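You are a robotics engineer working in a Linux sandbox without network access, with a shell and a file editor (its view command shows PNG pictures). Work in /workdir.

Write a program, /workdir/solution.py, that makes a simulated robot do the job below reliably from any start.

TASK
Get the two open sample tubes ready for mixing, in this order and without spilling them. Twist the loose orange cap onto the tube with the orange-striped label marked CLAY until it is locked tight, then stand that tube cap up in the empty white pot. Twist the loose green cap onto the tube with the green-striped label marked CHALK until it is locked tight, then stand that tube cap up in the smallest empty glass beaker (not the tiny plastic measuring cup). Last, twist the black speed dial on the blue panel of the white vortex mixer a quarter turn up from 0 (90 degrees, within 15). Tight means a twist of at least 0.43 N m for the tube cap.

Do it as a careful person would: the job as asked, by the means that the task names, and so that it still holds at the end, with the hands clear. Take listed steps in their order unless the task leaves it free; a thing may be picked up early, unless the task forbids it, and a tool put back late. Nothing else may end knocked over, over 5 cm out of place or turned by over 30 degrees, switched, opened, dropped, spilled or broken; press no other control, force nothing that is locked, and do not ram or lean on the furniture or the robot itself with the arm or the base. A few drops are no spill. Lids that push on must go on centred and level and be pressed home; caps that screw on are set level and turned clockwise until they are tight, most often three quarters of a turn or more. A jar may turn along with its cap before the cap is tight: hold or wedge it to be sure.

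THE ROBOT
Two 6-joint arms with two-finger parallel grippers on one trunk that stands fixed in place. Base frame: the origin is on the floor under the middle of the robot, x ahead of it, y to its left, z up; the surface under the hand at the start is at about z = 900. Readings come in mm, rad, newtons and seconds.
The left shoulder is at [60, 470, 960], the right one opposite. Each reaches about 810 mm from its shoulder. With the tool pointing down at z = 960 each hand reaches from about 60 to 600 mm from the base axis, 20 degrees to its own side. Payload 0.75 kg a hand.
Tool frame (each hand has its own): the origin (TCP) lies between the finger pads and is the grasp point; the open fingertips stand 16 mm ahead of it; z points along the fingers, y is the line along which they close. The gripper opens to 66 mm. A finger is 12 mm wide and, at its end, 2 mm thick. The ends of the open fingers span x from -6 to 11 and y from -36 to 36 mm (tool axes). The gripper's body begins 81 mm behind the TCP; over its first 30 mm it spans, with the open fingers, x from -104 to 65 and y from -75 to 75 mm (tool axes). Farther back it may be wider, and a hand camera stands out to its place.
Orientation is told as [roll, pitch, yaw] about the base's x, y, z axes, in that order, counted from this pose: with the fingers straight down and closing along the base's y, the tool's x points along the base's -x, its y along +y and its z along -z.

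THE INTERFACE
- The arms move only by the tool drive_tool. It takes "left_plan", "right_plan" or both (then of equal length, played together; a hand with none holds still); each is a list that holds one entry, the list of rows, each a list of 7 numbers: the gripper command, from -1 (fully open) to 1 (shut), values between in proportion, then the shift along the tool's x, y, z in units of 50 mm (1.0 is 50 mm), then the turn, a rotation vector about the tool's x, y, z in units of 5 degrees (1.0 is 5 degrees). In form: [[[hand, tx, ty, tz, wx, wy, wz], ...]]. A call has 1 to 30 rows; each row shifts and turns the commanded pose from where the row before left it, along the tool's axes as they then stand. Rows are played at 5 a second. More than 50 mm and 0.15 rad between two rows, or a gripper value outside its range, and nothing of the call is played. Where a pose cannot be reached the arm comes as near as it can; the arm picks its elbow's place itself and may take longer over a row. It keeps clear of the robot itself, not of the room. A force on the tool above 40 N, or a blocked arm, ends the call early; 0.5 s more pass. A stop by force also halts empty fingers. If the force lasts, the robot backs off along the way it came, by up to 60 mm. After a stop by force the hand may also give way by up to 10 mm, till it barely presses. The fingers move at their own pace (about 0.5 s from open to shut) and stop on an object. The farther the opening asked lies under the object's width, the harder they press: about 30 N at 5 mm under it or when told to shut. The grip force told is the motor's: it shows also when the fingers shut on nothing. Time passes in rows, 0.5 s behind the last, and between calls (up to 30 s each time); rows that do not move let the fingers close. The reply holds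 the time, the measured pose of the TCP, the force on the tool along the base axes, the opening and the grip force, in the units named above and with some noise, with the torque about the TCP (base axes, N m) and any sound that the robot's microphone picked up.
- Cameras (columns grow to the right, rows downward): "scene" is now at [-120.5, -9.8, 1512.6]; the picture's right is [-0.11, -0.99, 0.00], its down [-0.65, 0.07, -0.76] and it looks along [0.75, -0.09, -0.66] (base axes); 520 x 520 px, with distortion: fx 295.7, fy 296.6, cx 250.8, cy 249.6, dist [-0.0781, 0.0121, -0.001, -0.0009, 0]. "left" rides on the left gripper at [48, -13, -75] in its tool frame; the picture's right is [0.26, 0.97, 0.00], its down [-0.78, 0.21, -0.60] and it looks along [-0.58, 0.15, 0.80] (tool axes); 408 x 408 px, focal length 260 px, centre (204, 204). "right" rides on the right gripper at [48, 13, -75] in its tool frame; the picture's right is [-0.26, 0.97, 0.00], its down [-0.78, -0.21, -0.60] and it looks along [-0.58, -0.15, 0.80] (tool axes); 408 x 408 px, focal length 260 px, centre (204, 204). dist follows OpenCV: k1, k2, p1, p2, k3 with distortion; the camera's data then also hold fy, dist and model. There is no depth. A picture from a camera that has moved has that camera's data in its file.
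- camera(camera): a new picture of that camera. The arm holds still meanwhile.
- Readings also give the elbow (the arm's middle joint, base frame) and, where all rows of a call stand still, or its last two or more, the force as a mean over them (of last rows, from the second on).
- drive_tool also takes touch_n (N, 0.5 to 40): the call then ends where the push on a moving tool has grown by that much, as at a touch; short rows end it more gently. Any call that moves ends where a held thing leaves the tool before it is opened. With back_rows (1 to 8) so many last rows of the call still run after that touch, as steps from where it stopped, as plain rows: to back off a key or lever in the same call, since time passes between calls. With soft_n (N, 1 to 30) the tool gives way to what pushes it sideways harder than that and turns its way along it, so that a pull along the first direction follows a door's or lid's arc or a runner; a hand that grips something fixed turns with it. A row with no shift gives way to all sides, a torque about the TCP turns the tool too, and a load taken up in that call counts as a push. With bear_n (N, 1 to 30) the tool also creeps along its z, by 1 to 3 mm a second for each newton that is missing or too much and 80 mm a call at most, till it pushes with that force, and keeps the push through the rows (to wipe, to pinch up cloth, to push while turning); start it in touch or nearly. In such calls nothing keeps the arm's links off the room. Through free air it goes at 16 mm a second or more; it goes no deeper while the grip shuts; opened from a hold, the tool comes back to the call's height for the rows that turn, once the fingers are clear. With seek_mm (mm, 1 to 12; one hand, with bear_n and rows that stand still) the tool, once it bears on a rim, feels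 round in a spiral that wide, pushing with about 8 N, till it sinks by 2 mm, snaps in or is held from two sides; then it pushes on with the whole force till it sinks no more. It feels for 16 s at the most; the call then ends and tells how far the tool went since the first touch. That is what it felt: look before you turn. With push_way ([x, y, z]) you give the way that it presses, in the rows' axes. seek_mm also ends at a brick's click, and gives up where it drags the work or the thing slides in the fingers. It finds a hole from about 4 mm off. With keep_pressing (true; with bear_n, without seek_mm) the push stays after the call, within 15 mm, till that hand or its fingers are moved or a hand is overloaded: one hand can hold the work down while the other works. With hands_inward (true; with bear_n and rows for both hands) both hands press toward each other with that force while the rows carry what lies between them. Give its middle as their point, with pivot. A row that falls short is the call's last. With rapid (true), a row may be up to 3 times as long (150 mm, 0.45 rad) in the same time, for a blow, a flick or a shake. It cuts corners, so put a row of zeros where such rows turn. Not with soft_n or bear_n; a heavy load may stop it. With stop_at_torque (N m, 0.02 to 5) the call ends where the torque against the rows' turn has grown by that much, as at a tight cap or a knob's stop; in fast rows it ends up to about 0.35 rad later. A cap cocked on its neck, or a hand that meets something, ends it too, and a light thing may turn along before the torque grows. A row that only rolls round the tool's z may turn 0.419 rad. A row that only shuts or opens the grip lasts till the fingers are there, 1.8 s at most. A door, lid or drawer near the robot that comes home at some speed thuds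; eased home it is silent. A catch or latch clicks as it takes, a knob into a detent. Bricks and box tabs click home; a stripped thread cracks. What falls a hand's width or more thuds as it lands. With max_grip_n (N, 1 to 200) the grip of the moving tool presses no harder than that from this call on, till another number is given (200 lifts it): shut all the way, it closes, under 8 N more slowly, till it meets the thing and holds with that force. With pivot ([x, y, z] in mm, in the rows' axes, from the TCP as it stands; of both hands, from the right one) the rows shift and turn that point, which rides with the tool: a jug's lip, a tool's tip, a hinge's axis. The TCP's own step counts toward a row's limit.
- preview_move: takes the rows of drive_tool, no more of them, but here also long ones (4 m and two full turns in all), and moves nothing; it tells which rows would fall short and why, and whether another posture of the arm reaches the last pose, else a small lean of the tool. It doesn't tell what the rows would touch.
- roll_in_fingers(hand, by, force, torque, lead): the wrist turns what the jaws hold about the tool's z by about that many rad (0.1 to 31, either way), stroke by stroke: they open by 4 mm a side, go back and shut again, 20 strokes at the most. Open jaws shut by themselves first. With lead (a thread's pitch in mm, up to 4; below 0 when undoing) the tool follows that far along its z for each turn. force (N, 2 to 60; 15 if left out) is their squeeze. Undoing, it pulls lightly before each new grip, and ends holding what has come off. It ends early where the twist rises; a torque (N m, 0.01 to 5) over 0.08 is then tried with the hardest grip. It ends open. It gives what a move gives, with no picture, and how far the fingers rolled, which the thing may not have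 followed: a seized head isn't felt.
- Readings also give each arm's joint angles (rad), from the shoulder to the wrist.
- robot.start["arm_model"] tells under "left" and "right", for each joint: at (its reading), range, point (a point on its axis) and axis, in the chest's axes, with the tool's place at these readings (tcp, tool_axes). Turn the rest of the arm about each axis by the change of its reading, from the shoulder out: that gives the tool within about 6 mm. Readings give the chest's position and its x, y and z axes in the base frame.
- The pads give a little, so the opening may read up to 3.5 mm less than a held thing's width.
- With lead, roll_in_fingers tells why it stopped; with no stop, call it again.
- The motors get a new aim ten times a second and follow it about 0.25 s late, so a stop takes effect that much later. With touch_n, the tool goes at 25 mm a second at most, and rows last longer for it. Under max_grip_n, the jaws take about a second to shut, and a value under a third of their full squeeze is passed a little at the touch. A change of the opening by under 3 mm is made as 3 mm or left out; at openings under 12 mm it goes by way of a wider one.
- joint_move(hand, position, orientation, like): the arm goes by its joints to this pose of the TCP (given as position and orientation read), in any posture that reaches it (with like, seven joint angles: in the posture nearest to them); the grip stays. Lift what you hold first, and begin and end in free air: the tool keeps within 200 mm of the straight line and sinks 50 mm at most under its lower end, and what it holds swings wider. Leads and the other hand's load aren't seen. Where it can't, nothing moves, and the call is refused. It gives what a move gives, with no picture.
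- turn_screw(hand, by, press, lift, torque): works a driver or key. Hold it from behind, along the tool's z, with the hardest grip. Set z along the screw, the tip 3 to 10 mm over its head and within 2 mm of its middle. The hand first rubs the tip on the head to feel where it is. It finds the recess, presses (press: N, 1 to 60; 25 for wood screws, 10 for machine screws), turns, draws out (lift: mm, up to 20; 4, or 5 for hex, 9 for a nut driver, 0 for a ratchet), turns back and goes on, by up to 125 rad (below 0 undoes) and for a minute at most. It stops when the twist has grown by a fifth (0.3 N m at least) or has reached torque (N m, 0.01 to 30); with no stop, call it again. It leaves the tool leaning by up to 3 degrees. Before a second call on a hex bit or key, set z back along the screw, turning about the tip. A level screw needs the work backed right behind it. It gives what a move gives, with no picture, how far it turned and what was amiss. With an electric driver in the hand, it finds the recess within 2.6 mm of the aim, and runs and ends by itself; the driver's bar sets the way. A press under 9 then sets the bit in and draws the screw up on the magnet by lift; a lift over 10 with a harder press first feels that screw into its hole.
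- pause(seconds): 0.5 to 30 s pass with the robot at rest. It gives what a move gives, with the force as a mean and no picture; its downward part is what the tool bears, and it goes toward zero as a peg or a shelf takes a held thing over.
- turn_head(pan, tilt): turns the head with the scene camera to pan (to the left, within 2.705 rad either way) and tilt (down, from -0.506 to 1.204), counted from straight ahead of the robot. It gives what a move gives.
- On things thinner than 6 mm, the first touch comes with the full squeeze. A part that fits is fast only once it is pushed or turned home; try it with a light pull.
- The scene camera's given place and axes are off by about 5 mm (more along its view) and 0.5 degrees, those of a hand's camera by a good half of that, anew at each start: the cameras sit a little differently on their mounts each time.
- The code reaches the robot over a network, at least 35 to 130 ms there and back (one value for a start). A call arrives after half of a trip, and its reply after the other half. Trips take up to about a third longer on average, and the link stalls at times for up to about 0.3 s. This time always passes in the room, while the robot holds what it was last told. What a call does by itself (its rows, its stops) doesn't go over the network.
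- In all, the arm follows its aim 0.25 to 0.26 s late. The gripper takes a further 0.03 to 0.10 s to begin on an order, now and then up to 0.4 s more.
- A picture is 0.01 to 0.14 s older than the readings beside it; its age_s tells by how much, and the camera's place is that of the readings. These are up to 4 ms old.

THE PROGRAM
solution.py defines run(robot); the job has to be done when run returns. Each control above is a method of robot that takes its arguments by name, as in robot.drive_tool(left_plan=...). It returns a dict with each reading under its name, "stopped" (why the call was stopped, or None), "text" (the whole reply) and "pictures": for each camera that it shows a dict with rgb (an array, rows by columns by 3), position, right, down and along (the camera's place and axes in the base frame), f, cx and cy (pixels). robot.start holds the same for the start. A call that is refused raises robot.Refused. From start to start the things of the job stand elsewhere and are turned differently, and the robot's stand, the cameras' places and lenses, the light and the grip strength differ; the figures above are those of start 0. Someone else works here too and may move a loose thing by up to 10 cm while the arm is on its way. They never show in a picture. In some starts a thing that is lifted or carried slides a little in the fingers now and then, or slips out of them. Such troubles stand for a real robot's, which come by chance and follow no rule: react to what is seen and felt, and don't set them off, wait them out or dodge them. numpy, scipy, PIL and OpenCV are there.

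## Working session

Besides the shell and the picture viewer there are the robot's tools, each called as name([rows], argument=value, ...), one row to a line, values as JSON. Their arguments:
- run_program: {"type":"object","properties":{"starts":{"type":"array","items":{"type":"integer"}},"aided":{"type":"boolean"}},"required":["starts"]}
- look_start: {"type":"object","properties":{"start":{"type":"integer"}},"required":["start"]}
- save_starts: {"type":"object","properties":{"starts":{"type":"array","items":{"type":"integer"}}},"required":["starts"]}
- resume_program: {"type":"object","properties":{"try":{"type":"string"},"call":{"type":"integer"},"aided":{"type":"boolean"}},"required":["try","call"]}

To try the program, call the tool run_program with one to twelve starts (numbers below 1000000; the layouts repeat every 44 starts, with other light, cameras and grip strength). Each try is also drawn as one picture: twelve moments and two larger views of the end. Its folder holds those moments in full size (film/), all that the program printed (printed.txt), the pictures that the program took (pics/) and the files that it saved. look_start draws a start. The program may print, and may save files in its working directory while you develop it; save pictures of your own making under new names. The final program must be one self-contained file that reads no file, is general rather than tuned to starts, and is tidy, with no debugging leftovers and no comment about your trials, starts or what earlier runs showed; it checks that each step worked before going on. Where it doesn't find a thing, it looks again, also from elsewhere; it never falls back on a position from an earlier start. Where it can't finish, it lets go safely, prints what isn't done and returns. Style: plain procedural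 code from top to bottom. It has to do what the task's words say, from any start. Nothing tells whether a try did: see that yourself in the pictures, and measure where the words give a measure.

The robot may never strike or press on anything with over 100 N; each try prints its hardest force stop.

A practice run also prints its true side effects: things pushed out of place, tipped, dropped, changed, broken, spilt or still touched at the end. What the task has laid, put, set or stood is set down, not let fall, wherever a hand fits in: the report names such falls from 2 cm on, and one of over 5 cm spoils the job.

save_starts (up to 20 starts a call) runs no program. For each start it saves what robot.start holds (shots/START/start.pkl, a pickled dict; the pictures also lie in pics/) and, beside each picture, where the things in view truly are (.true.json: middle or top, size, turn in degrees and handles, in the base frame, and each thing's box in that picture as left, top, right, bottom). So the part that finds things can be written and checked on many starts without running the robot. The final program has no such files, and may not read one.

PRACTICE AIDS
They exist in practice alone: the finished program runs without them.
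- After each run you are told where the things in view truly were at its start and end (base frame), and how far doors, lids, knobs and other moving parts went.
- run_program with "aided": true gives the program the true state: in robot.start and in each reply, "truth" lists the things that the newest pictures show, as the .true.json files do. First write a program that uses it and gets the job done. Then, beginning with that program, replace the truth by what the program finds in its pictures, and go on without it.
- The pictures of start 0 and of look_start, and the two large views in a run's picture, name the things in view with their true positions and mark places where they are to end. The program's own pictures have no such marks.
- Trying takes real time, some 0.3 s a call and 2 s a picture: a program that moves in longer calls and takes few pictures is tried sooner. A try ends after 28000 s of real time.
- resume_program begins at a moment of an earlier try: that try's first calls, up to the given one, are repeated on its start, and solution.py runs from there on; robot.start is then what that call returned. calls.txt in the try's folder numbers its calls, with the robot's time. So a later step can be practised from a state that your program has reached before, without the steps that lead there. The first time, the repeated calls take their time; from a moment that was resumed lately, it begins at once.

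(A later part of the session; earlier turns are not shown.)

```bash
cd /workdir; cat src/c_outline.py src/d_calibrate.py src/d_survey.py
```

```text
# ---------------------------------------------------------------- fitting the outlines of round things

def ring(height, radius, start, end, pieces, kind):
    """Pieces of a circle. Its near half runs from -1 to 1, its far half from 1 to 3."""
    marks = np.linspace(start, end, pieces + 1)
    return [(height, height, radius, radius, a, b, *kind) for a, b in zip(marks, marks[1:])]


def flanks(low, high, low_radius, high_radius, pieces, kind):
    """Pieces of the two sides of a round thing's silhouette."""
    heights, radii = np.linspace(low, high, pieces + 1), np.linspace(low_radius, high_radius, pieces + 1)
    left = [(heights[k], heights[k + 1], radii[k], radii[k + 1], 1, 1, *kind) for k in range(pieces)]
    return left + [(b, a, s, r, -1, -1, *kind) for a, b, r, s, *_ in left]


def puck(low, high, radius):
    """The outline of a dark disc, seen from above."""
    return ring(high, radius, 1, 3, 8, DARKER) + flanks(low, high, radius, radius, 1, DARKER) + ring(low, radius, -1, 1, 8, DARKER)


def outline(view, shape, feet, axes):
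    """Pixels along the pieces of a shape's outline, for each of many poses."""
    shares = np.linspace(0, 1, 7)
    height, radius, mark = (shape[:, k, None] + (shape[:, k + 1] - shape[:, k])[:, None] * shares for k in (0, 2, 4))
    toward = view["place"] - feet
    toward = toward - axes * (toward * axes).sum(1, keepdims=True)
    distance = np.linalg.norm(toward, axis=1)[:, None, None]
    graze = np.arccos(np.minimum(1.1 * radius.max() / distance, 0.98))
    angle = graze * np.clip(mark, -1, 1) + (np.pi - graze) * np.maximum(mark - 1, 0)
    frame = np.stack([unit(toward), np.cross(axes, unit(toward)), axes], 1)
    local = np.stack(np.broadcast_arrays(radius * np.cos(angle), radius * np.sin(angle), height), -1)
    return project(view, feet[:, None, None] + local @ frame[:, None]).astype(np.float32)


def relief(view, blur):
    """The picture's fine detail, scaled so that faint and strong edges count alike."""
    detail = cv2.GaussianBlur(view["grey"], (0, 0), blur) - cv2.GaussianBlur(view["grey"], (0, 0), 2.5 * blur + 0.5)
    detail *= view["open"]
    grain = np.median(abs(detail[view["open"] > 0]))
    return detail / np.sqrt(cv2.GaussianBlur(detail ** 2, (0, 0), 2 * blur + 1) + (3 * grain + 0.001) ** 2)


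def evidence(view, detail, width, shape, feet, axes):
    """How well the picture shows a shape in each of many poses, up to 1. An edge counts if it runs along a whole piece."""
    pixels = outline(view, shape, feet, axes)
    along = np.diff(pixels, axis=2)
    length = np.linalg.norm(along, axis=-1) + 1e-6
    middles = pixels[:, :, :-1] + along / 2
    outward_step = along[..., ::-1] * np.float32([-width, width]) / length[..., None]
    inside, on, outside = (sample(detail, middles + k * outward_step) for k in (-1, 0, 1))
    steps, dark_lines = (outside - inside) / 2, (outside + inside) / 3 - on / 1.5
    step, dark_line = steps.mean(2), dark_lines.mean(2)
    strength = shape[:, 6] * step + shape[:, 7] * dark_line + shape[:, 8] * np.hypot(step, dark_line)
    steadiness = (step ** 2 + dark_line ** 2) / ((steps ** 2 + dark_lines ** 2).mean(2) + 1e-4)
    weight = np.sqrt(length.sum(2))
    return (weight * steadiness * np.tanh(strength)).sum(1) / weight.sum(1)


def climb(score, start, spread, rounds=10):
    """Maximise a score of many parameters by sampling in a shrinking cloud."""
    random = np.random.default_rng(0)
    best, cloud = np.array(start, float), np.diag(np.square(spread))
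    for _ in range(rounds):
        tries = np.vstack([best, random.multivariate_normal(best, cloud, 200)])
        elite = tries[np.argsort(-score(tries))[:18]]
        best, cloud = elite.mean(0), 0.25 * cloud + 1.1 * np.cov(elite.T)
    return best, score(best[None])[0]


def fit_shape(view, name, guess, reach, rise=2.5, lean=0.02, axis=UP):
    """Find a round thing within reach of a guess, with its height and lean a little in doubt.

    Gives the score, the thing's foot and its axis."""
    shape = SHAPES[name]
    middle = shape[:, :2].mean()
    prior, doubt = np.r_[guess + middle * axis, 0, 0], np.array([0.7 * reach, 0.7 * reach, rise, lean, lean])
    pixel = np.linalg.norm(prior[:3] - view["place"]) / view["focal"][0]
    soft, sharp = (view, relief(view, 1.3), 2.2), (view, relief(view, 0.7), 1.2)

    def placed(poses):
        axes = unit(axis + np.c_[poses[:, 3:], 0 * poses[:, 0]])
        return poses[:, :3] - middle * axes, axes

    def score(poses, picture=sharp):
        return evidence(*picture, shape, *placed(poses)) - 0.012 * (((poses - prior) / doubt) ** 2).sum(1)

    random, batches = np.random.default_rng(0), 1 + int((reach / pixel / 20) ** 2)
    tries = prior + doubt * np.c_[random.uniform(-1.4, 1.4, (1000 * batches, 2)), random.normal(0, 0.7, (1000 * batches, 3))]
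    rough = np.concatenate([score(batch, soft) for batch in np.split(tries, batches)])
    spread, fits = np.r_[3 * pixel, 3 * pixel, 0.5 * doubt[2:]], []
    for _, start in peaks(rough, tries, 5 * pixel, min(batches + 1, 4)):
        start = climb(lambda poses: score(poses, soft), start, spread, 5)[0]
        fits.append(climb(score, start, 0.5 * spread))
    best, value = max(fits, key=lambda fit: fit[1])
    feet, axes = placed(best[None])
    note("measure", name, view, value, feet[0], axes[0], guess)
    return value, feet[0], axes[0]


def peaks(scores, places, apart, count):
    """The best-scored places, no two close together."""
    best = []
    while len(best) < count and len(scores):
        top = scores.argmax()
        best.append((scores[top], places[top]))
        far = np.linalg.norm(places[:, :2] - places[top, :2], axis=1) > apart
        scores, places = scores[far], places[far]
    return best


DARKER, BRIGHTER, DARK_LINE, ANY_EDGE = (1.5, 0, 0), (-1.5, 0, 0), (0, 1.5, 0), (0, 0, 1.8)
TUBE_FOOT = flanks(0, 40, 12.3, 13, 2, BRIGHTER) + ring(0, 12.3, -1, 1, 3, BRIGHTER)
SHAPES = {
    "tube": (flanks(0, RIM, 13, 14.2, 7, ANY_EDGE) + ring(0, 13, -1, 1, 3, ANY_EDGE) + ring(RIM, 14.1, 1, 3, 3, ANY_EDGE)
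             + ring(55, 12.3, -1, 3, 4, DARKER)),
    "distant tube": (ring(RIM, 14.1, 1, 3, 2, DARKER) + flanks(0, RIM, 13, 14, 4, DARKER)
                     + ring(0, 13, -1, 1, 2, DARKER) + ring(55, 12, 1, 3, 2, DARKER)),
    "cap": puck(0, 12, 17.8),
    "capped tube": puck(CAP_SEAT, CAP_SEAT + 12, 17.8) + TUBE_FOOT,
    "dial": puck(-14, 0, 13.3),
    "rim": flanks(75, RIM, 14.1, 14.2, 3, ANY_EDGE) + ring(RIM, 14.2, -1, 1, 8, DARKER),
    "cap from below": (ring(0, 15.3, -1, 1, 8, BRIGHTER) + flanks(0, 12, 17.8, 17.8, 2, ANY_EDGE)
                       + ring(0, 17.8, -1, 1, 6, ANY_EDGE) + ring(12, 17.8, -1, 1, 6, ANY_EDGE)),
    "pot": ring(90, 28.5, -1, 3, 12, DARKER) + ring(0, 28, -1, 1, 3, ANY_EDGE) + flanks(5, 85, 28, 31, 2, ANY_EDGE),
    "rim of pot": ring(90, 28.5, -0.9, 0.9, 6, DARKER),
    "distant pot": ring(90, 27, -1, 3, 8, DARKER) + ring(0, 29, -1, 1, 3, DARKER) + flanks(5, 85, 29, 31, 2, ANY_EDGE),
    "beaker": (ring(70, 26.5, -1, 1, 8, DARK_LINE) + ring(70, 26.5, 1, 3, 6, DARK_LINE)
               + flanks(25, 65, 24, 24, 1, ANY_EDGE)),
    "rim of beaker": ring(70, 26.5, -0.9, 0.9, 6, DARK_LINE),
    "distant beaker": ring(70, 26.5, -1, 1, 4, DARK_LINE) + flanks(5, 70, 23, 24, 2, DARK_LINE),
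}
SHAPES = {name: np.array(pieces) for name, pieces in SHAPES.items()}


# ---------------------------------------------------------------- matching painted things

def circle(centre, radius, across=np.eye(3)[:2]):
    """Points round a circle in the plane of two directions."""
    angles = np.arange(12) * np.pi / 6
    return centre + radius * np.c_[np.cos(angles), np.sin(angles)] @ across


def on_panel(spots, depth=14.0):
    """Points given leftward and upward on the mixer's panel, from the table under its knob's face."""
    spots = np.reshape(spots, (-1, 2))
    return DIAL_HEIGHT * UP + spots @ PANEL[:2] + depth * PANEL[2]


def cap_pattern(paint, low):
    return [(paint, circle((low + 12) * UP, 5)), (paint, circle((low + 9) * UP, 13)), ("white", circle((low + 6) * UP, 30))]


def painted(hue, paint):
    """How closely each pixel matches a paint, from 0 to 1."""
    return np.exp(-0.5 * (((hue - np.float32(PAINTS[paint])) / np.float32([0.3, 0.15, 0.15])) ** 2).sum(-1))


def resemblance(view, hue, kind, feet):
    """How well the picture shows a kind's pattern of paints at each of many places, from 0 to 1."""
    shares = [sample(painted(hue, paint), project(view, feet[:, None] + points)).mean(1)
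              for paint, points in PATTERNS[kind]]
    return np.prod(shares, 0) ** (1 / len(shares))


PAINTS = {"orange": (-0.65, 0.58, -0.55), "green": (-0.7, -0.57, -0.42), "blue": (-0.72, -0.28, 0.19),
          "black": (-1.25, 0, 0.04), "white": (-0.1, 0, 0)}
PANEL = np.array([[0, 1, 0], [np.sin(DIAL_DIP), 0, np.cos(DIAL_DIP)], [np.cos(DIAL_DIP), 0, -np.sin(DIAL_DIP)]])
PATTERNS = {
    "orange cap": cap_pattern("orange", 0), "CLAY tube": cap_pattern("orange", CAP_SEAT),
    "green cap": cap_pattern("green", 0), "CHALK tube": cap_pattern("green", CAP_SEAT),
    "dial": [("black", on_panel(circle(0, 8, np.eye(2)), 0)),
             ("blue", on_panel([(y, z) for y in (-21, 22, 66) for z in (-20, -10, 0, 10)])),
             ("white", on_panel([(y, z) for y in (-15, 5, 25, 45, 65) for z in (-35, 36)]))],
}
# ---------------------------------------------------------------- calibrating the arms
# The joints' readings are off by degrees, the shoulders and cameras by millimetres.
# Pictures of the two caps from many postures tell by how much.

MARKS = ("orange cap", "green cap")
DOUBTS = {"joints": np.array([0.025, 0.006, 0.006, 0.06, 0.05, 0.05]), "shoulder": np.array([8.0, 5, 2]),
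          "aim": np.full(3, 0.005), "eye": np.full(3, 1.2)}


def find_fingertips(hand, view):
    """Correct the place of a hand's camera by the fingertips, if they show clearly against the table."""
    corners = finger_corners(hand)
    along = np.diff(corners, axis=1)[:, :, None]
    points = corners[:, :-1, None] + np.linspace(0.1, 0.9, 6)[:, None] * along
    shift = np.zeros(3)
    for reach in (22, 14, 8, 4):
        pixels = project(view, points - shift)
        normals = unit(project(view, points - shift + 0.01 * along) - pixels) @ [[0, 1], [-1, 0]]
        normals[0] *= -1
        offsets = np.arange(-reach, reach + 0.1, 0.25)
        across = pixels[..., None, :] + normals[..., None, :] * offsets[:, None]
        rise = np.gradient(sample(cv2.GaussianBlur(np.exp(view["grey"]), (0, 0), 0.7), across), axis=-1)
        edges = pixels + normals * offsets[rise.argmax(-1)][..., None]
        fit = least_squares(lambda s: ((project(view, points - s) - edges) * normals).sum(-1).ravel(),
                            shift, loss="soft_l1")
        shift = fit.x
    if np.mean(abs(fit.fun) < 1) >= 0.9:
        state["errors"][hand]["eye"] = state["errors"][hand]["eye"] + shift @ pose(hand)[1]


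def viewpoints(hand, marks, count):
    """A round of widely differing postures, high over the bench, from which a hand's camera has marks in view."""
    view, (point, axes) = look(hand), pose(hand)
    find_fingertips(hand, view)
    clear, options = cv2.erode(view["open"], disc(26)), []
    tries = np.random.default_rng(count).uniform([-0.5, -0.8, 0.75, -1.2, 0.2, -2.7], [0.5, 0.6, 1.9, 1.2, 1.9, 2.7], (12000, 6))
    for q in tries + [outward(hand, marks.mean(0)), 0, 0, 0, 0, 0]:
        there, turned, _ = forward(hand, q)
        if (there[2] < 1210 and 180 < there[0] < 520 and abs(there[1] - 0.3 * SHOULDER[hand][1]) < 290
                and turned[2, 2] < -0.2 and lowest(hand, q) > OVERHEAD - 35
                and sample(clear, project(view, point + (marks - there) @ turned @ axes.T)).min() > 0.5):
            options.append(q)
    if len(options) < count:
        raise Trouble(f"the {hand} hand can't get the caps into view")
    options, chosen = np.array(options), [0]
    apart = cdist(options * [2, 2, 2, 1, 1, 0.4], options * [2, 2, 2, 1, 1, 0.4])
    while len(chosen) < count:
        chosen.append(apart[chosen].min(0).argmax())
    return sorted(options[chosen], key=lambda q: q[5])


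def sight_marks(hand, marks, count):
    """Where the marks show from several postures: (hand, view, number of the mark, pixel) for each sighting."""
    sightings = []
    for q in viewpoints(hand, marks, count):
        swing(hand, q)
        view = look(hand)
        for number, name in enumerate(MARKS):
            for _, lead in leads_in(view, name, marks[number], 110)[:1]:
                score, foot, axis = fit_shape(view, "cap", lead, 8, rise=15, lean=0.06)
                if score > SURE["cap"]:
                    sightings.append((hand, view, number, project(view, foot + 6 * axis)))
    park(hand)
    return sightings


def fit_errors(sightings, marks):
    """The errors of both arms that best explain the sightings, and by how many pixels they miss each."""
    def unpacked(x):
        parts = [dict(zip(DOUBTS, np.split(half, [6, 9, 12]))) for half in x[:30].reshape(2, 15)]
        errors = {hand: {kind: state["errors"][hand][kind] + part[kind] * DOUBTS[kind] for kind in DOUBTS}
                  for hand, part in zip(HANDS, parts)}
        return errors, marks + np.c_[1.5 * x[30:].reshape(2, 2), [6, 6]]

    def misses(x):
        errors, places = unpacked(x)
        return np.array([project(aimed(view, errors[hand]), places[number]) - pixel for hand, view, number, pixel in sightings])

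    x = np.zeros(34)
    for loss, grain in (("soft_l1", 3.0), ("cauchy", 1.0), ("cauchy", 0.4)):
        x = least_squares(lambda x: np.r_[misses(x).ravel() / grain, x], x, loss=loss, f_scale=2.5, max_nfev=15).x
    return unpacked(x)[0], np.linalg.norm(misses(x), axis=1)


def calibrate():
    """Find the arms' errors, so that both hands and the scene camera agree on where things are."""
    for count in (8, 9, 12):
        state["places"].clear()
        survey(MARKS)
        marks = np.array([state["places"][name] for name in MARKS])
        sightings = sight_marks("left", marks, count) + sight_marks("right", marks, count)
        errors, misses = fit_errors(sightings, marks)
        note("calibration", [[e * (1 if kind in ("eye", "shoulder") else 100) for kind, e in errors[hand].items()] for hand in HANDS], misses)
        if all(sum(sighting[0] == hand for sighting, miss in zip(sightings, misses) if miss < 1.5) >= 1.4 * count for hand in HANDS):
            state["errors"] = errors
            return
    raise Trouble("the hands' pictures of the caps don't agree")
# ---------------------------------------------------------------- surveying the bench

CELL = 5.0
GRID = np.stack(np.meshgrid(np.arange(100, 900, CELL), np.arange(-800, 800, CELL), [TABLE], indexing="ij"), -1)[:, :, 0]


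def disc(radius):
    return cv2.getStructuringElement(cv2.MORPH_ELLIPSE, (2 * radius + 1,) * 2)


def bare_table(view):
    """Mask of the pixels that show the bare table top."""
    ahead = np.round(project(view, GRID[50:100, 100:220].reshape(-1, 3)))
    colours = cv2.GaussianBlur(view["colours"], (0, 0), 0.9)
    detail = (colours - cv2.GaussianBlur(view["colours"], (0, 0), 2.0)).mean(2)
    rough = np.sqrt(cv2.GaussianBlur(detail ** 2, (0, 0), 1.2))
    usual = np.median(sample(colours, ahead), 0)
    plain = ((rough < 0.003 + 2 * np.median(sample(rough, ahead)))
             & (abs((colours - usual).mean(2)) < 0.35) & (np.ptp(colours - usual, axis=2) < 0.08))
    plain = cv2.morphologyEx(plain.astype(np.uint8), cv2.MORPH_OPEN, disc(2))
    labels = cv2.connectedComponents(plain, connectivity=4)[1].astype(np.float32)
    bare = (labels == np.bincount(sample(labels, ahead).astype(int))[1:].argmax() + 1).astype(np.float32)
    return cv2.dilate(bare, disc(2))


def silhouette(view, name, margin):
    """Mask of the pixels that a thing covers, with a margin in mm."""
    radius, height = SIZES[form(name)]
    foot = state["places"][name]
    hull = project(view, np.vstack([circle(foot, radius + margin), circle(foot + height * UP, radius + margin)]))
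    return cv2.fillConvexPoly(np.zeros(view["grey"].shape, np.uint8), cv2.convexHull(hull.astype(np.int32)), 1) > 0


def leads_in(view, kind, around=np.array([500.0, 0, TABLE]), reach=560):
    """The places within reach where a picture best shows a kind of thing, with their scores."""
    feet = around + np.stack(np.meshgrid(np.arange(-reach, reach, 4.0), np.arange(-reach, reach, 2.5), [0]), -1).reshape(-1, 3)
    feet = feet[(feet[:, 0] > state["edge"]) & (np.minimum(span("left", feet.T), span("right", feet.T)) < 800)]
    feet = feet[sample(view["open"], project(view, feet + 10 * UP)) > 0.5]
    hue = hues(view)
    if kind in PATTERNS:
        middle = cv2.dilate(painted(hue, PATTERNS[kind][0][0]), disc(2))
        feet = feet[sample(middle, project(view, feet + PATTERNS[kind][0][1].mean(0))) > 0.3]
        return peaks(resemblance(view, hue, kind, feet), feet, 40, 3) if len(feet) else []
    pale = cv2.GaussianBlur(hue[..., 0], (0, 0), 1.5)
    feet = feet[sample(pale, project(view, feet + 15 * UP)) > -0.55]
    shape = SHAPES["distant " + kind if view["dist"] is not None else kind]
    detail, width = (relief(view, 0.6), 1.1) if view["dist"] is not None else (relief(view, 1.3), 2.2)
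    scores = [evidence(view, detail, width, shape, part, 0 * part + UP) for part in np.array_split(feet, 40)]
    return peaks(np.concatenate(scores), feet, 40, 8)


def warmth(view, foot):
    """Greater for the orange stripe and brown clay in a tube than for the green stripe and white chalk."""
    red_over_blue = hues(view) @ np.float32([0, 1, -1])
    body = np.vstack([circle(foot + height * UP, radius) for height in range(2, 84, 2) for radius in (6, 11)])
    around = np.median(sample(red_over_blue, project(view, circle(foot + 30 * UP, 45))))
    return np.clip(sample(red_over_blue, project(view, body)) - around, -0.1, 0.3).mean()


def inspect(place, side=1):
    """A slanting picture of a place on the table, from the nearer hand and from one side or the other."""
    hand = min(HANDS, key=lambda h: span(h, place))
    veer = side * (0.3 if hand == "left" else -0.3)
    if span(hand, place) > 520 or (side < 0 and span(hand, place) > 450):
        axes = tool_axes(outward(hand, place) + veer, 0.6, np.pi)
        point = at_height(place, 1125) - max(165, span(hand, place) - 560) * unit(at_height(axes[:, 2], 0))
    else:
        axes = tool_axes(outward(hand, place), np.pi / 2, 0 if side > 0 else 0.8)
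        point = at_height(place, 1125) + np.clip(span(hand, place) - 200, 40, 130) * axes[:, 0]
    park(other(hand))
    go_to(hand, point, axes)
    view = look(hand)
    rise(hand)
    return view


def confirm(kind, lead, side):
    """Look closely at a lead; gives the thing's place and warmth, or None if it is something else."""
    view = inspect(lead, side)
    if kind in PATTERNS:
        score, foot = (leads_in(view, kind, lead, 45) or [(0, lead)])[0]
    else:
        score, foot, _ = fit_shape(view, kind, lead, 26)
    lid = np.median(sample(hues(view), project(view, circle(foot + 100 * UP, 8))), 0)[1:]
    note("confirm", kind, score, foot, warmth(view, foot), lid)
    if score < SURE.get(kind, 0.4) or (kind == "tube" and np.linalg.norm(lid) > 0.25):
        return None
    return at_height(foot, TABLE), warmth(view, foot)


def find(kind, missing, scene):
    """Find the missing things of a kind: follow up the scene picture's leads, then search the bench."""
    def count_near(place, places):
        return sum(np.linalg.norm(place - each) < 32 for each in places)

    found, tried, taken = [], [], list(state["places"].values())
    for lookout in [None] + LOOKOUTS:
        if len(found) == len(missing):
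            break
        view = scene if lookout is None else inspect(np.array(lookout))
        for score, lead in leads_in(view, kind)[:5]:
            if len(found) == len(missing) or score < 0.27 or count_near(lead, taken) or count_near(lead, tried) > 1:
                continue
            note("lead", kind, score, lead)
            if kind.endswith("cap") and score > 0.6:
                thing = fit_shape(view, "cap", lead, 6, rise=0.3, lean=0.003)[1], 0
            else:
                thing = confirm(kind, lead, -1 if count_near(lead, tried) else 1)
            tried.append(lead)
            if thing and not count_near(thing[0], taken):
                found.append(thing)
                taken.append(thing[0])
    if len(found) < len(missing):
        raise Trouble("can't find the " + " and the ".join(missing))
    for name, (place, _) in zip(missing, sorted(found, key=lambda thing: -thing[1])):
        state["places"][name] = place


def map_clutter(view, bare):
    """Points that fill what else may stand on the table, as high as the scene picture allows."""
    hidden = (bare < 0.5).astype(np.uint8)
    for name in state["places"]:
        if name != "dial":
            hidden[silhouette(view, name, 18)] = 0
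    hidden = cv2.morphologyEx(hidden, cv2.MORPH_OPEN, disc(3)).astype(np.float32)
    columns, points = GRID[::2, ::2].reshape(-1, 3), []
    columns = columns[columns[:, 0] > state["edge"] + 20]
    for height in range(0, 105, 10):
        columns = columns[sample(hidden, project(view, columns + height * UP)) > 0.5]
        points.append(columns + height * UP)
    return np.vstack(points)


def survey(names=THINGS):
    """Park the hands, bring the places of things up to date and map the clutter."""
    park(*HANDS)
    pictures = [call("camera", camera="scene")["pictures"]["scene"] for _ in range(2)]
    scene = view_of(dict(pictures[0], rgb=np.mean([picture["rgb"] for picture in pictures], 0)))
    bare, detail = bare_table(scene), relief(scene, 0.9)
    state["edge"] = GRID[np.argmax(sample(bare, project(scene, GRID[:, 100:220])).mean(1) > 0.5), 0, 0]
    wanted = [name for name in names if name not in state["done"]]
    for name in wanted:
        if name in state["places"] and name in state["looks"]:
            area = silhouette(scene, name, 3)
            note("same", name, np.corrcoef(detail[area], state["looks"][name][area])[0, 1])
            if np.corrcoef(detail[area], state["looks"][name][area])[0, 1] < 0.6:
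                del state["places"][name]
    kinds = {name: "tube" if form(name) == "tube" else name for name in wanted if name not in state["places"]}
    for kind in dict.fromkeys(kinds.values()):
        find(kind, [name for name in kinds if kinds[name] == kind], scene)
    state["looks"] = {name: detail for name in wanted if name != "dial"}
    state["clutter"] = cKDTree(map_clutter(scene, bare))
    park(*HANDS)
    note("survey", scene)


SURE = {"tube": 0.34, "rim": 0.2, "cap from below": 0.25, "capped tube": 0.45, "cap": 0.55, "pot": 0.5, "beaker": 0.33, "dial": 0.45}
LOOKOUTS = [(x, y, TABLE) for y in (-300, -100, 100, 300) for x in (640, 430)]
```

```bash
cd /workdir; cat src/e_plan.py
```

```text
# ---------------------------------------------------------------- planning
# A stance is (hand, veer, dip, roll): the tool heads `veer` off the line from its shoulder.
# A route is a list of poses (point, axes) joined by straight lines.

ENOUGH_ROOM = 22.0
HOPELESS = 100.0
GRASPS = {"cap": (6.5, 12), "tube": (92, 0), "capped tube": (107.5, 3)}    # height, distance ahead of the TCP
HOLD_HEIGHT, HOLD_DIP = 68.0, 0.08
VEERS = (0.3, -0.3, 0.55, -0.55, 0.8, -0.8)
FINE_VEERS = (0.3, -0.3, 0.2, -0.2, 0.4, -0.4, 0.1, -0.1, 0.5, -0.5, 0.65, -0.65, 0.8, -0.8)
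ROLLS = tuple(sorted(np.arange(-2.75, 2.8, 0.25), key=abs))


def axes_at(stance, point):
    hand, veer, dip, roll = stance
    return tool_axes(outward(hand, point) + veer, dip, roll)


def grasp_pose(name, stance, place, back=0.0, lift=0.0):
    """The pose that grasps a thing at a place, drawn back along the tool or lifted."""
    height, ahead = GRASPS[form(name)]
    axes = axes_at(stance, place)
    return place + (height + lift) * UP - (ahead + back) * axes[:, 2], axes


def reach_route(name, stance, place):
    """The two poses to look at a thing from, and the grasp."""
    if stance[2] < 1.5:
        return [grasp_pose(name, stance, place, back) for back in (150, 70, 0)]
    drawn_in = place + unit(at_height(SHOULDER[stance[0]] - place, 0)) * max(0, span(stance[0], place) - 505)
    return [grasp_pose(name, stance, drawn_in, 115), grasp_pose(name, stance, place, 30), grasp_pose(name, stance, place)]


def hold_pose(stance, place, back=0.0, lift=0.0):
    axes = axes_at(stance, place)
    return place + (HOLD_HEIGHT + lift) * UP - back * unit(at_height(axes[:, 2], 0)), axes


def watch_pose(hand, place):
    """The pose from which a hand sees a tube past the cap that it holds."""
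    axes = tool_axes(outward(hand, place), 1.1)
    return at_height(place, 1110) - 75 * unit(at_height(axes[:, 2], 0)), axes


def deliver_route(tube, stance, vessel, place):
    """From where the hand looks at a vessel, over its mouth, down into it and back along the tool."""
    above = grasp_pose(tube, stance, place, lift=SIZES[vessel][1] + 16)
    before = above[0] - 65 * unit(at_height(above[1][:, 2], 0)), above[1]
    return [before, above, grasp_pose(tube, stance, place, lift=4), grasp_pose(tube, stance, place, 45, 10)]


def thing_balls(name, foot):
    """Balls that enclose a standing thing."""
    radius, height = SIZES[form(name)]
    heights = np.linspace(height - 0.8 * radius, min(height - 0.8 * radius, radius), 5)
    return np.c_[foot + np.outer(heights, UP), [1.1 * radius] * 5]


def things_but(*names):
    return np.vstack([thing_balls(name, foot) for name, foot in state["places"].items() if name not in names + ("dial",)])


def room(hand, route, obstacles, load=None, bare=True):
    """Least margin in mm that an arm keeps along a route: to things, to the table and to its own limits.

    An empty hand comes down onto the route from high up."""
    q, least, balls = None, ENOUGH_ROOM, []
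    for point, axes in route:
        last, q = q, inverse(hand, point, axes, q)
        if q is None or (last is not None and abs(q - last).max() > 1.3):
            return -ENOUGH_ROOM
        wrist = point - HAND_LENGTH * axes[:, 2] - shoulder(hand)
        wrist_bend = np.sign(q[4]) * (q[4] - np.array([0, state["errors"][hand]["joints"][4]]))
        least = min(least, 1.7 * (598 - np.linalg.norm(wrist)), (np.hypot(*wrist[:2]) - 130) / 3,
                    150 * min(leeway(hand, q), wrist_bend.min() - 0.05))
        if load:
            height, ahead = GRASPS[form(load)]
            balls.append(np.vstack([arm_balls(hand, q), thing_balls(load, point + ahead * axes[:, 2] - height * UP)]))
        else:
            balls += [arm_balls(hand, posture) for posture in ([lifted(hand, q), q] if last is None else [q])]
    bodies = np.array(balls)[:, :len(BODY_BALLS)]
    least = min(least, (bodies[..., 2] - bodies[..., 3]).min() - TABLE + 14)
    balls = np.vstack([np.linspace(a, b, int(abs(a - b).max() / 20) + 2).reshape(-1, 4) for a, b in zip(balls, balls[1:])])
    balls = balls[balls[:, 2] - balls[:, 3] < (obstacles[:, 2] + obstacles[:, 3]).max() + ENOUGH_ROOM]
    if least < 0 or not len(balls):
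        return least
    apart = cdist(balls[:, :3], obstacles[:, :3]) - obstacles[:, 3] - balls[:, 3:]
    clutter = (state["clutter"].query(balls[:, :3], distance_upper_bound=60)[0] - balls[:, 3]).min() if bare else np.inf
    return min(least, apart.min(), clutter + 10 if clutter > 0 else 10 + 0.3 * clutter)


def cramp(*margins):
    """The cost of working with so little room."""
    return (ENOUGH_ROOM - min(margins)) ** 2 / 20 + HOPELESS * (min(margins) < 0)


def cheapest(options, cost, enough=0.5):
    """The cheapest of some options, listed by preference, and its cost."""
    best = (None, np.inf)
    for rank, option in enumerate(options):
        if best[1] < 0.1 * rank + enough:
            break
        best = min(best, (option, cost(option) + 0.1 * rank), key=lambda pair: pair[1])
    return best


def plan_shift(name, spot):
    """The best stance for carrying a thing low over the table to a spot, and its cost."""
    ends, others = (state["places"][name], spot), things_but(name)

    def cost(stance):
        total = cramp(room(stance[0], [grasp_pose(name, stance, end, lift=18) for end in ends], others, name))
        for end in ends:
            if total < HOPELESS:
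                total = max(total, cramp(room(stance[0], reach_route(name, stance, end), others)))
        return total

    dips = (1.25, 1.0) if form(name) == "cap" else (0.9, 0.7, 0.5)
    return cheapest([(hand, veer, dip, np.pi) for dip in dips for hand in HANDS for veer in VEERS
                     if max(span(hand, end) for end in ends) < 585 + 200 * np.cos(dip)], cost)


def plan_fetch(cap, place, capper, others):
    """The best stance for taking a cap from straight above, and its cost."""
    stances = [(capper, 0.0, np.pi / 2, roll) for roll in ROLLS if span(capper, place) < 570]
    return cheapest(stances, lambda stance: cramp(room(capper, reach_route(cap, stance, place), others)))


def plan_hold(tube, cap, spot, capper):
    """The best stance for holding a tube at a spot while the other hand twists, and its cost."""
    holder, others, watching = other(capper), things_but(tube, cap), inverse(capper, *watch_pose(capper, spot))
    if span(capper, spot) > 530 or span(holder, spot) > 780 or watching is None:
        return None, np.inf
    twisting = min(room(capper, [(spot + height * UP, axes_at((capper, 0, np.pi / 2, roll), spot)) for height in (150, 116)], others)
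                   for roll in (-1.6, -0.8, 0, 0.8))
    others = np.vstack([others, arm_balls(capper, watching)])
    return cheapest([(holder, veer, HOLD_DIP, 0.0) for veer in (0.0,) + VEERS],
                    lambda stance: cramp(twisting, room(holder, [hold_pose(stance, spot, 65, 12), hold_pose(stance, spot, -14)], others)))


def free_spots(name):
    """Spots on the bare table where a thing could be put, nearest first."""
    spots = np.array([[x, y, TABLE] for x in np.arange(state["edge"] + 55, 600, 25) for y in range(-350, 351, 25)])
    others = things_but(name)
    apart = (cdist(spots[:, :2], others[:, :2]) - others[:, 3]).min(1)
    spots = spots[(apart > 55) & (state["clutter"].query(spots)[0] > 45)]
    return spots[np.argsort(np.linalg.norm(spots - state["places"][name], axis=1))]


def plan_cap(tube, cap, capper):
    """How a hand best gets the cap: (cost, stance for fetching it, or else a spot and stance to carry it to first)."""
    if tube in state["capped"]:
        return 0, None, None
    place, others = state["places"][cap], things_but(cap)
    fetch, cost = plan_fetch(cap, place, capper, others)
    best = cost, fetch, None
    for spot in free_spots(cap):
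        cost = 7 + np.linalg.norm(spot - place) / 60
        if cost > min(best[0], 12 + np.linalg.norm(place - SHOULDER[capper]) / 60):
            break
        cost += 2 * plan_fetch(cap, spot, capper, others)[1]
        if cost < min(best[0], 20):
            shift, shifting = plan_shift(cap, spot)
            best = min(best, (cost + shifting, None, (cap, shift, spot)), key=lambda plan: plan[0])
    return best


def plan_capping(tube, cap):
    """The cheapest way to cap a tube: (a thing to carry elsewhere first or None, holding stance, fetching stance)."""
    place, best = state["places"][tube], (HOPELESS,)
    caps = {capper: plan_cap(tube, cap, capper) for capper in HANDS}
    for spot in [place] + list(free_spots(tube)):
        moving = 0 if spot is place else 10 + np.linalg.norm(spot - place) / 40
        for capper, (fetching, fetch, errand) in caps.items():
            cost = moving + min(fetching, 40 if moving else np.inf)
            if cost < best[0]:
                hold, holding = plan_hold(tube, cap, spot, capper)
                cost += holding * (2 if moving else 1)
            if cost < best[0] and moving:
                shift, shifting = plan_shift(tube, spot)
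                cost, errand = cost + shifting, (tube, shift, spot)
            if cost < best[0]:
                best = cost, errand, hold, fetch
    note("plan", best)
    if best[0] >= HOPELESS:
        raise Trouble(f"there is no room to cap the {tube}")
    return best[1:]


def plan_carry(tube, spot, vessel, put):
    """The best stance for taking a capped tube from a spot to a vessel and the height to carry it at, and their cost."""
    target, around, others = state["places"][vessel], things_but(tube), things_but(tube, vessel)

    def cost(option):
        take, lift = option
        total = cramp(room(put[0], reach_route(tube, take, spot), around))
        carry = [grasp_pose(tube, take, spot), grasp_pose(tube, take, spot, lift=lift),
                 grasp_pose(tube, put, target, lift=lift), deliver_route(tube, put, vessel, target)[1]]
        return total if total >= HOPELESS else total + cramp(room(put[0], carry, others, tube))

    return cheapest([((put[0], veer, *put[2:]), lift) for lift in (SIZES[vessel][1] + 16, 135)
                     for veer in VEERS if veer * put[1] > 0], cost)


def plan_delivery(tube, vessel):
    """The cheapest way to a vessel: (a carry to a nearer spot first or None, taking stance, lift, putting stance)."""
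    place, others, puts = state["places"][tube], things_but(tube, vessel), []
    for dip, hand, veer in product((0.7, 0.62, 0.55, 0.47, 0.4, 0.34, 0.28, 0.22), HANDS, FINE_VEERS):
        route = deliver_route(tube, (hand, veer, dip, np.pi), vessel, state["places"][vessel])
        cost = cramp(room(hand, route[:3], others, tube), room(hand, route[:1:-1], others))
        puts.append((cost + 4 * (0.7 - dip) + abs(abs(veer) - 0.3), (hand, veer, dip, np.pi)))
    best = (HOPELESS,)
    for spot in [place] + list(free_spots(tube)[::3]):
        moving = 0 if spot is place else 10 + np.linalg.norm(spot - place) / 40
        for putting, put in sorted(puts)[:6 if moving else None]:
            cost, errand = moving + putting, None
            if cost + 0.3 < best[0]:
                (take, lift), carrying = plan_carry(tube, spot, vessel, put)
                cost += carrying
                if cost < best[0] and moving:
                    shift, shifting = plan_shift(tube, spot)
                    cost, errand = cost + shifting, (tube, shift, spot)
                if cost < best[0]:
                    best = cost, errand, take, lift, put
    note("plan", best)
    if best[0] >= HOPELESS:
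        raise Trouble(f"there is no way to bring the {tube} to the {vessel}")
    return best[1:]


def dial_pose(stance, place, back=0.0, angle=0.0):
    """The pose that grasps the dial and has turned it by an angle; veer and dip count from its axis."""
    _, veer, dip, roll = stance
    axes = turn(PANEL[2], angle) @ tool_axes(veer, DIAL_DIP + dip, roll)
    return place + DIAL_HEIGHT * UP + 5 * PANEL[2] - (10 + back) * axes[:, 2], axes


def dial_route(stance, place, angle):
    """The two poses to look at the dial from, the grasp, the turn and the way back."""
    return ([dial_pose(stance, place, back) for back in (120, 45, 0)]
            + [dial_pose(stance, place, 0, share * angle) for share in (0.35, 0.7, 1.05)] + [dial_pose(stance, place, 45, angle)])


def plan_dial(angle):
    """The best stance for turning the dial by an angle or, where room is short, by a part of it; and that part."""
    place, others = state["places"]["dial"], things_but()
    best = (HOPELESS,)
    for strokes, veer, dip in sorted(product((1, 2, 3), np.arange(-4, 5) / 10, np.arange(-3, 4) / 10), key=np.linalg.norm):
        cost = 25 * np.hypot(veer, dip) + 5 * (strokes - 1)
        if cost < best[0]:
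            stances = [(hand, veer, dip, roll) for roll in (2.35, 1.9, 2.8, 1.4, 3.3, 0.8, 3.9, -0.8, 0, -1.6) for hand in HANDS]
            stance, turning = cheapest(stances, lambda s: cramp(room(s[0], dial_route(s, place, angle / strokes), others, bare=False)))
            best = min(best, (cost + turning, stance, angle / strokes), key=lambda plan: plan[0])
    note("plan", best)
    if best[0] >= HOPELESS:
        raise Trouble("there is no way to reach the dial")
    return best[1:]
```

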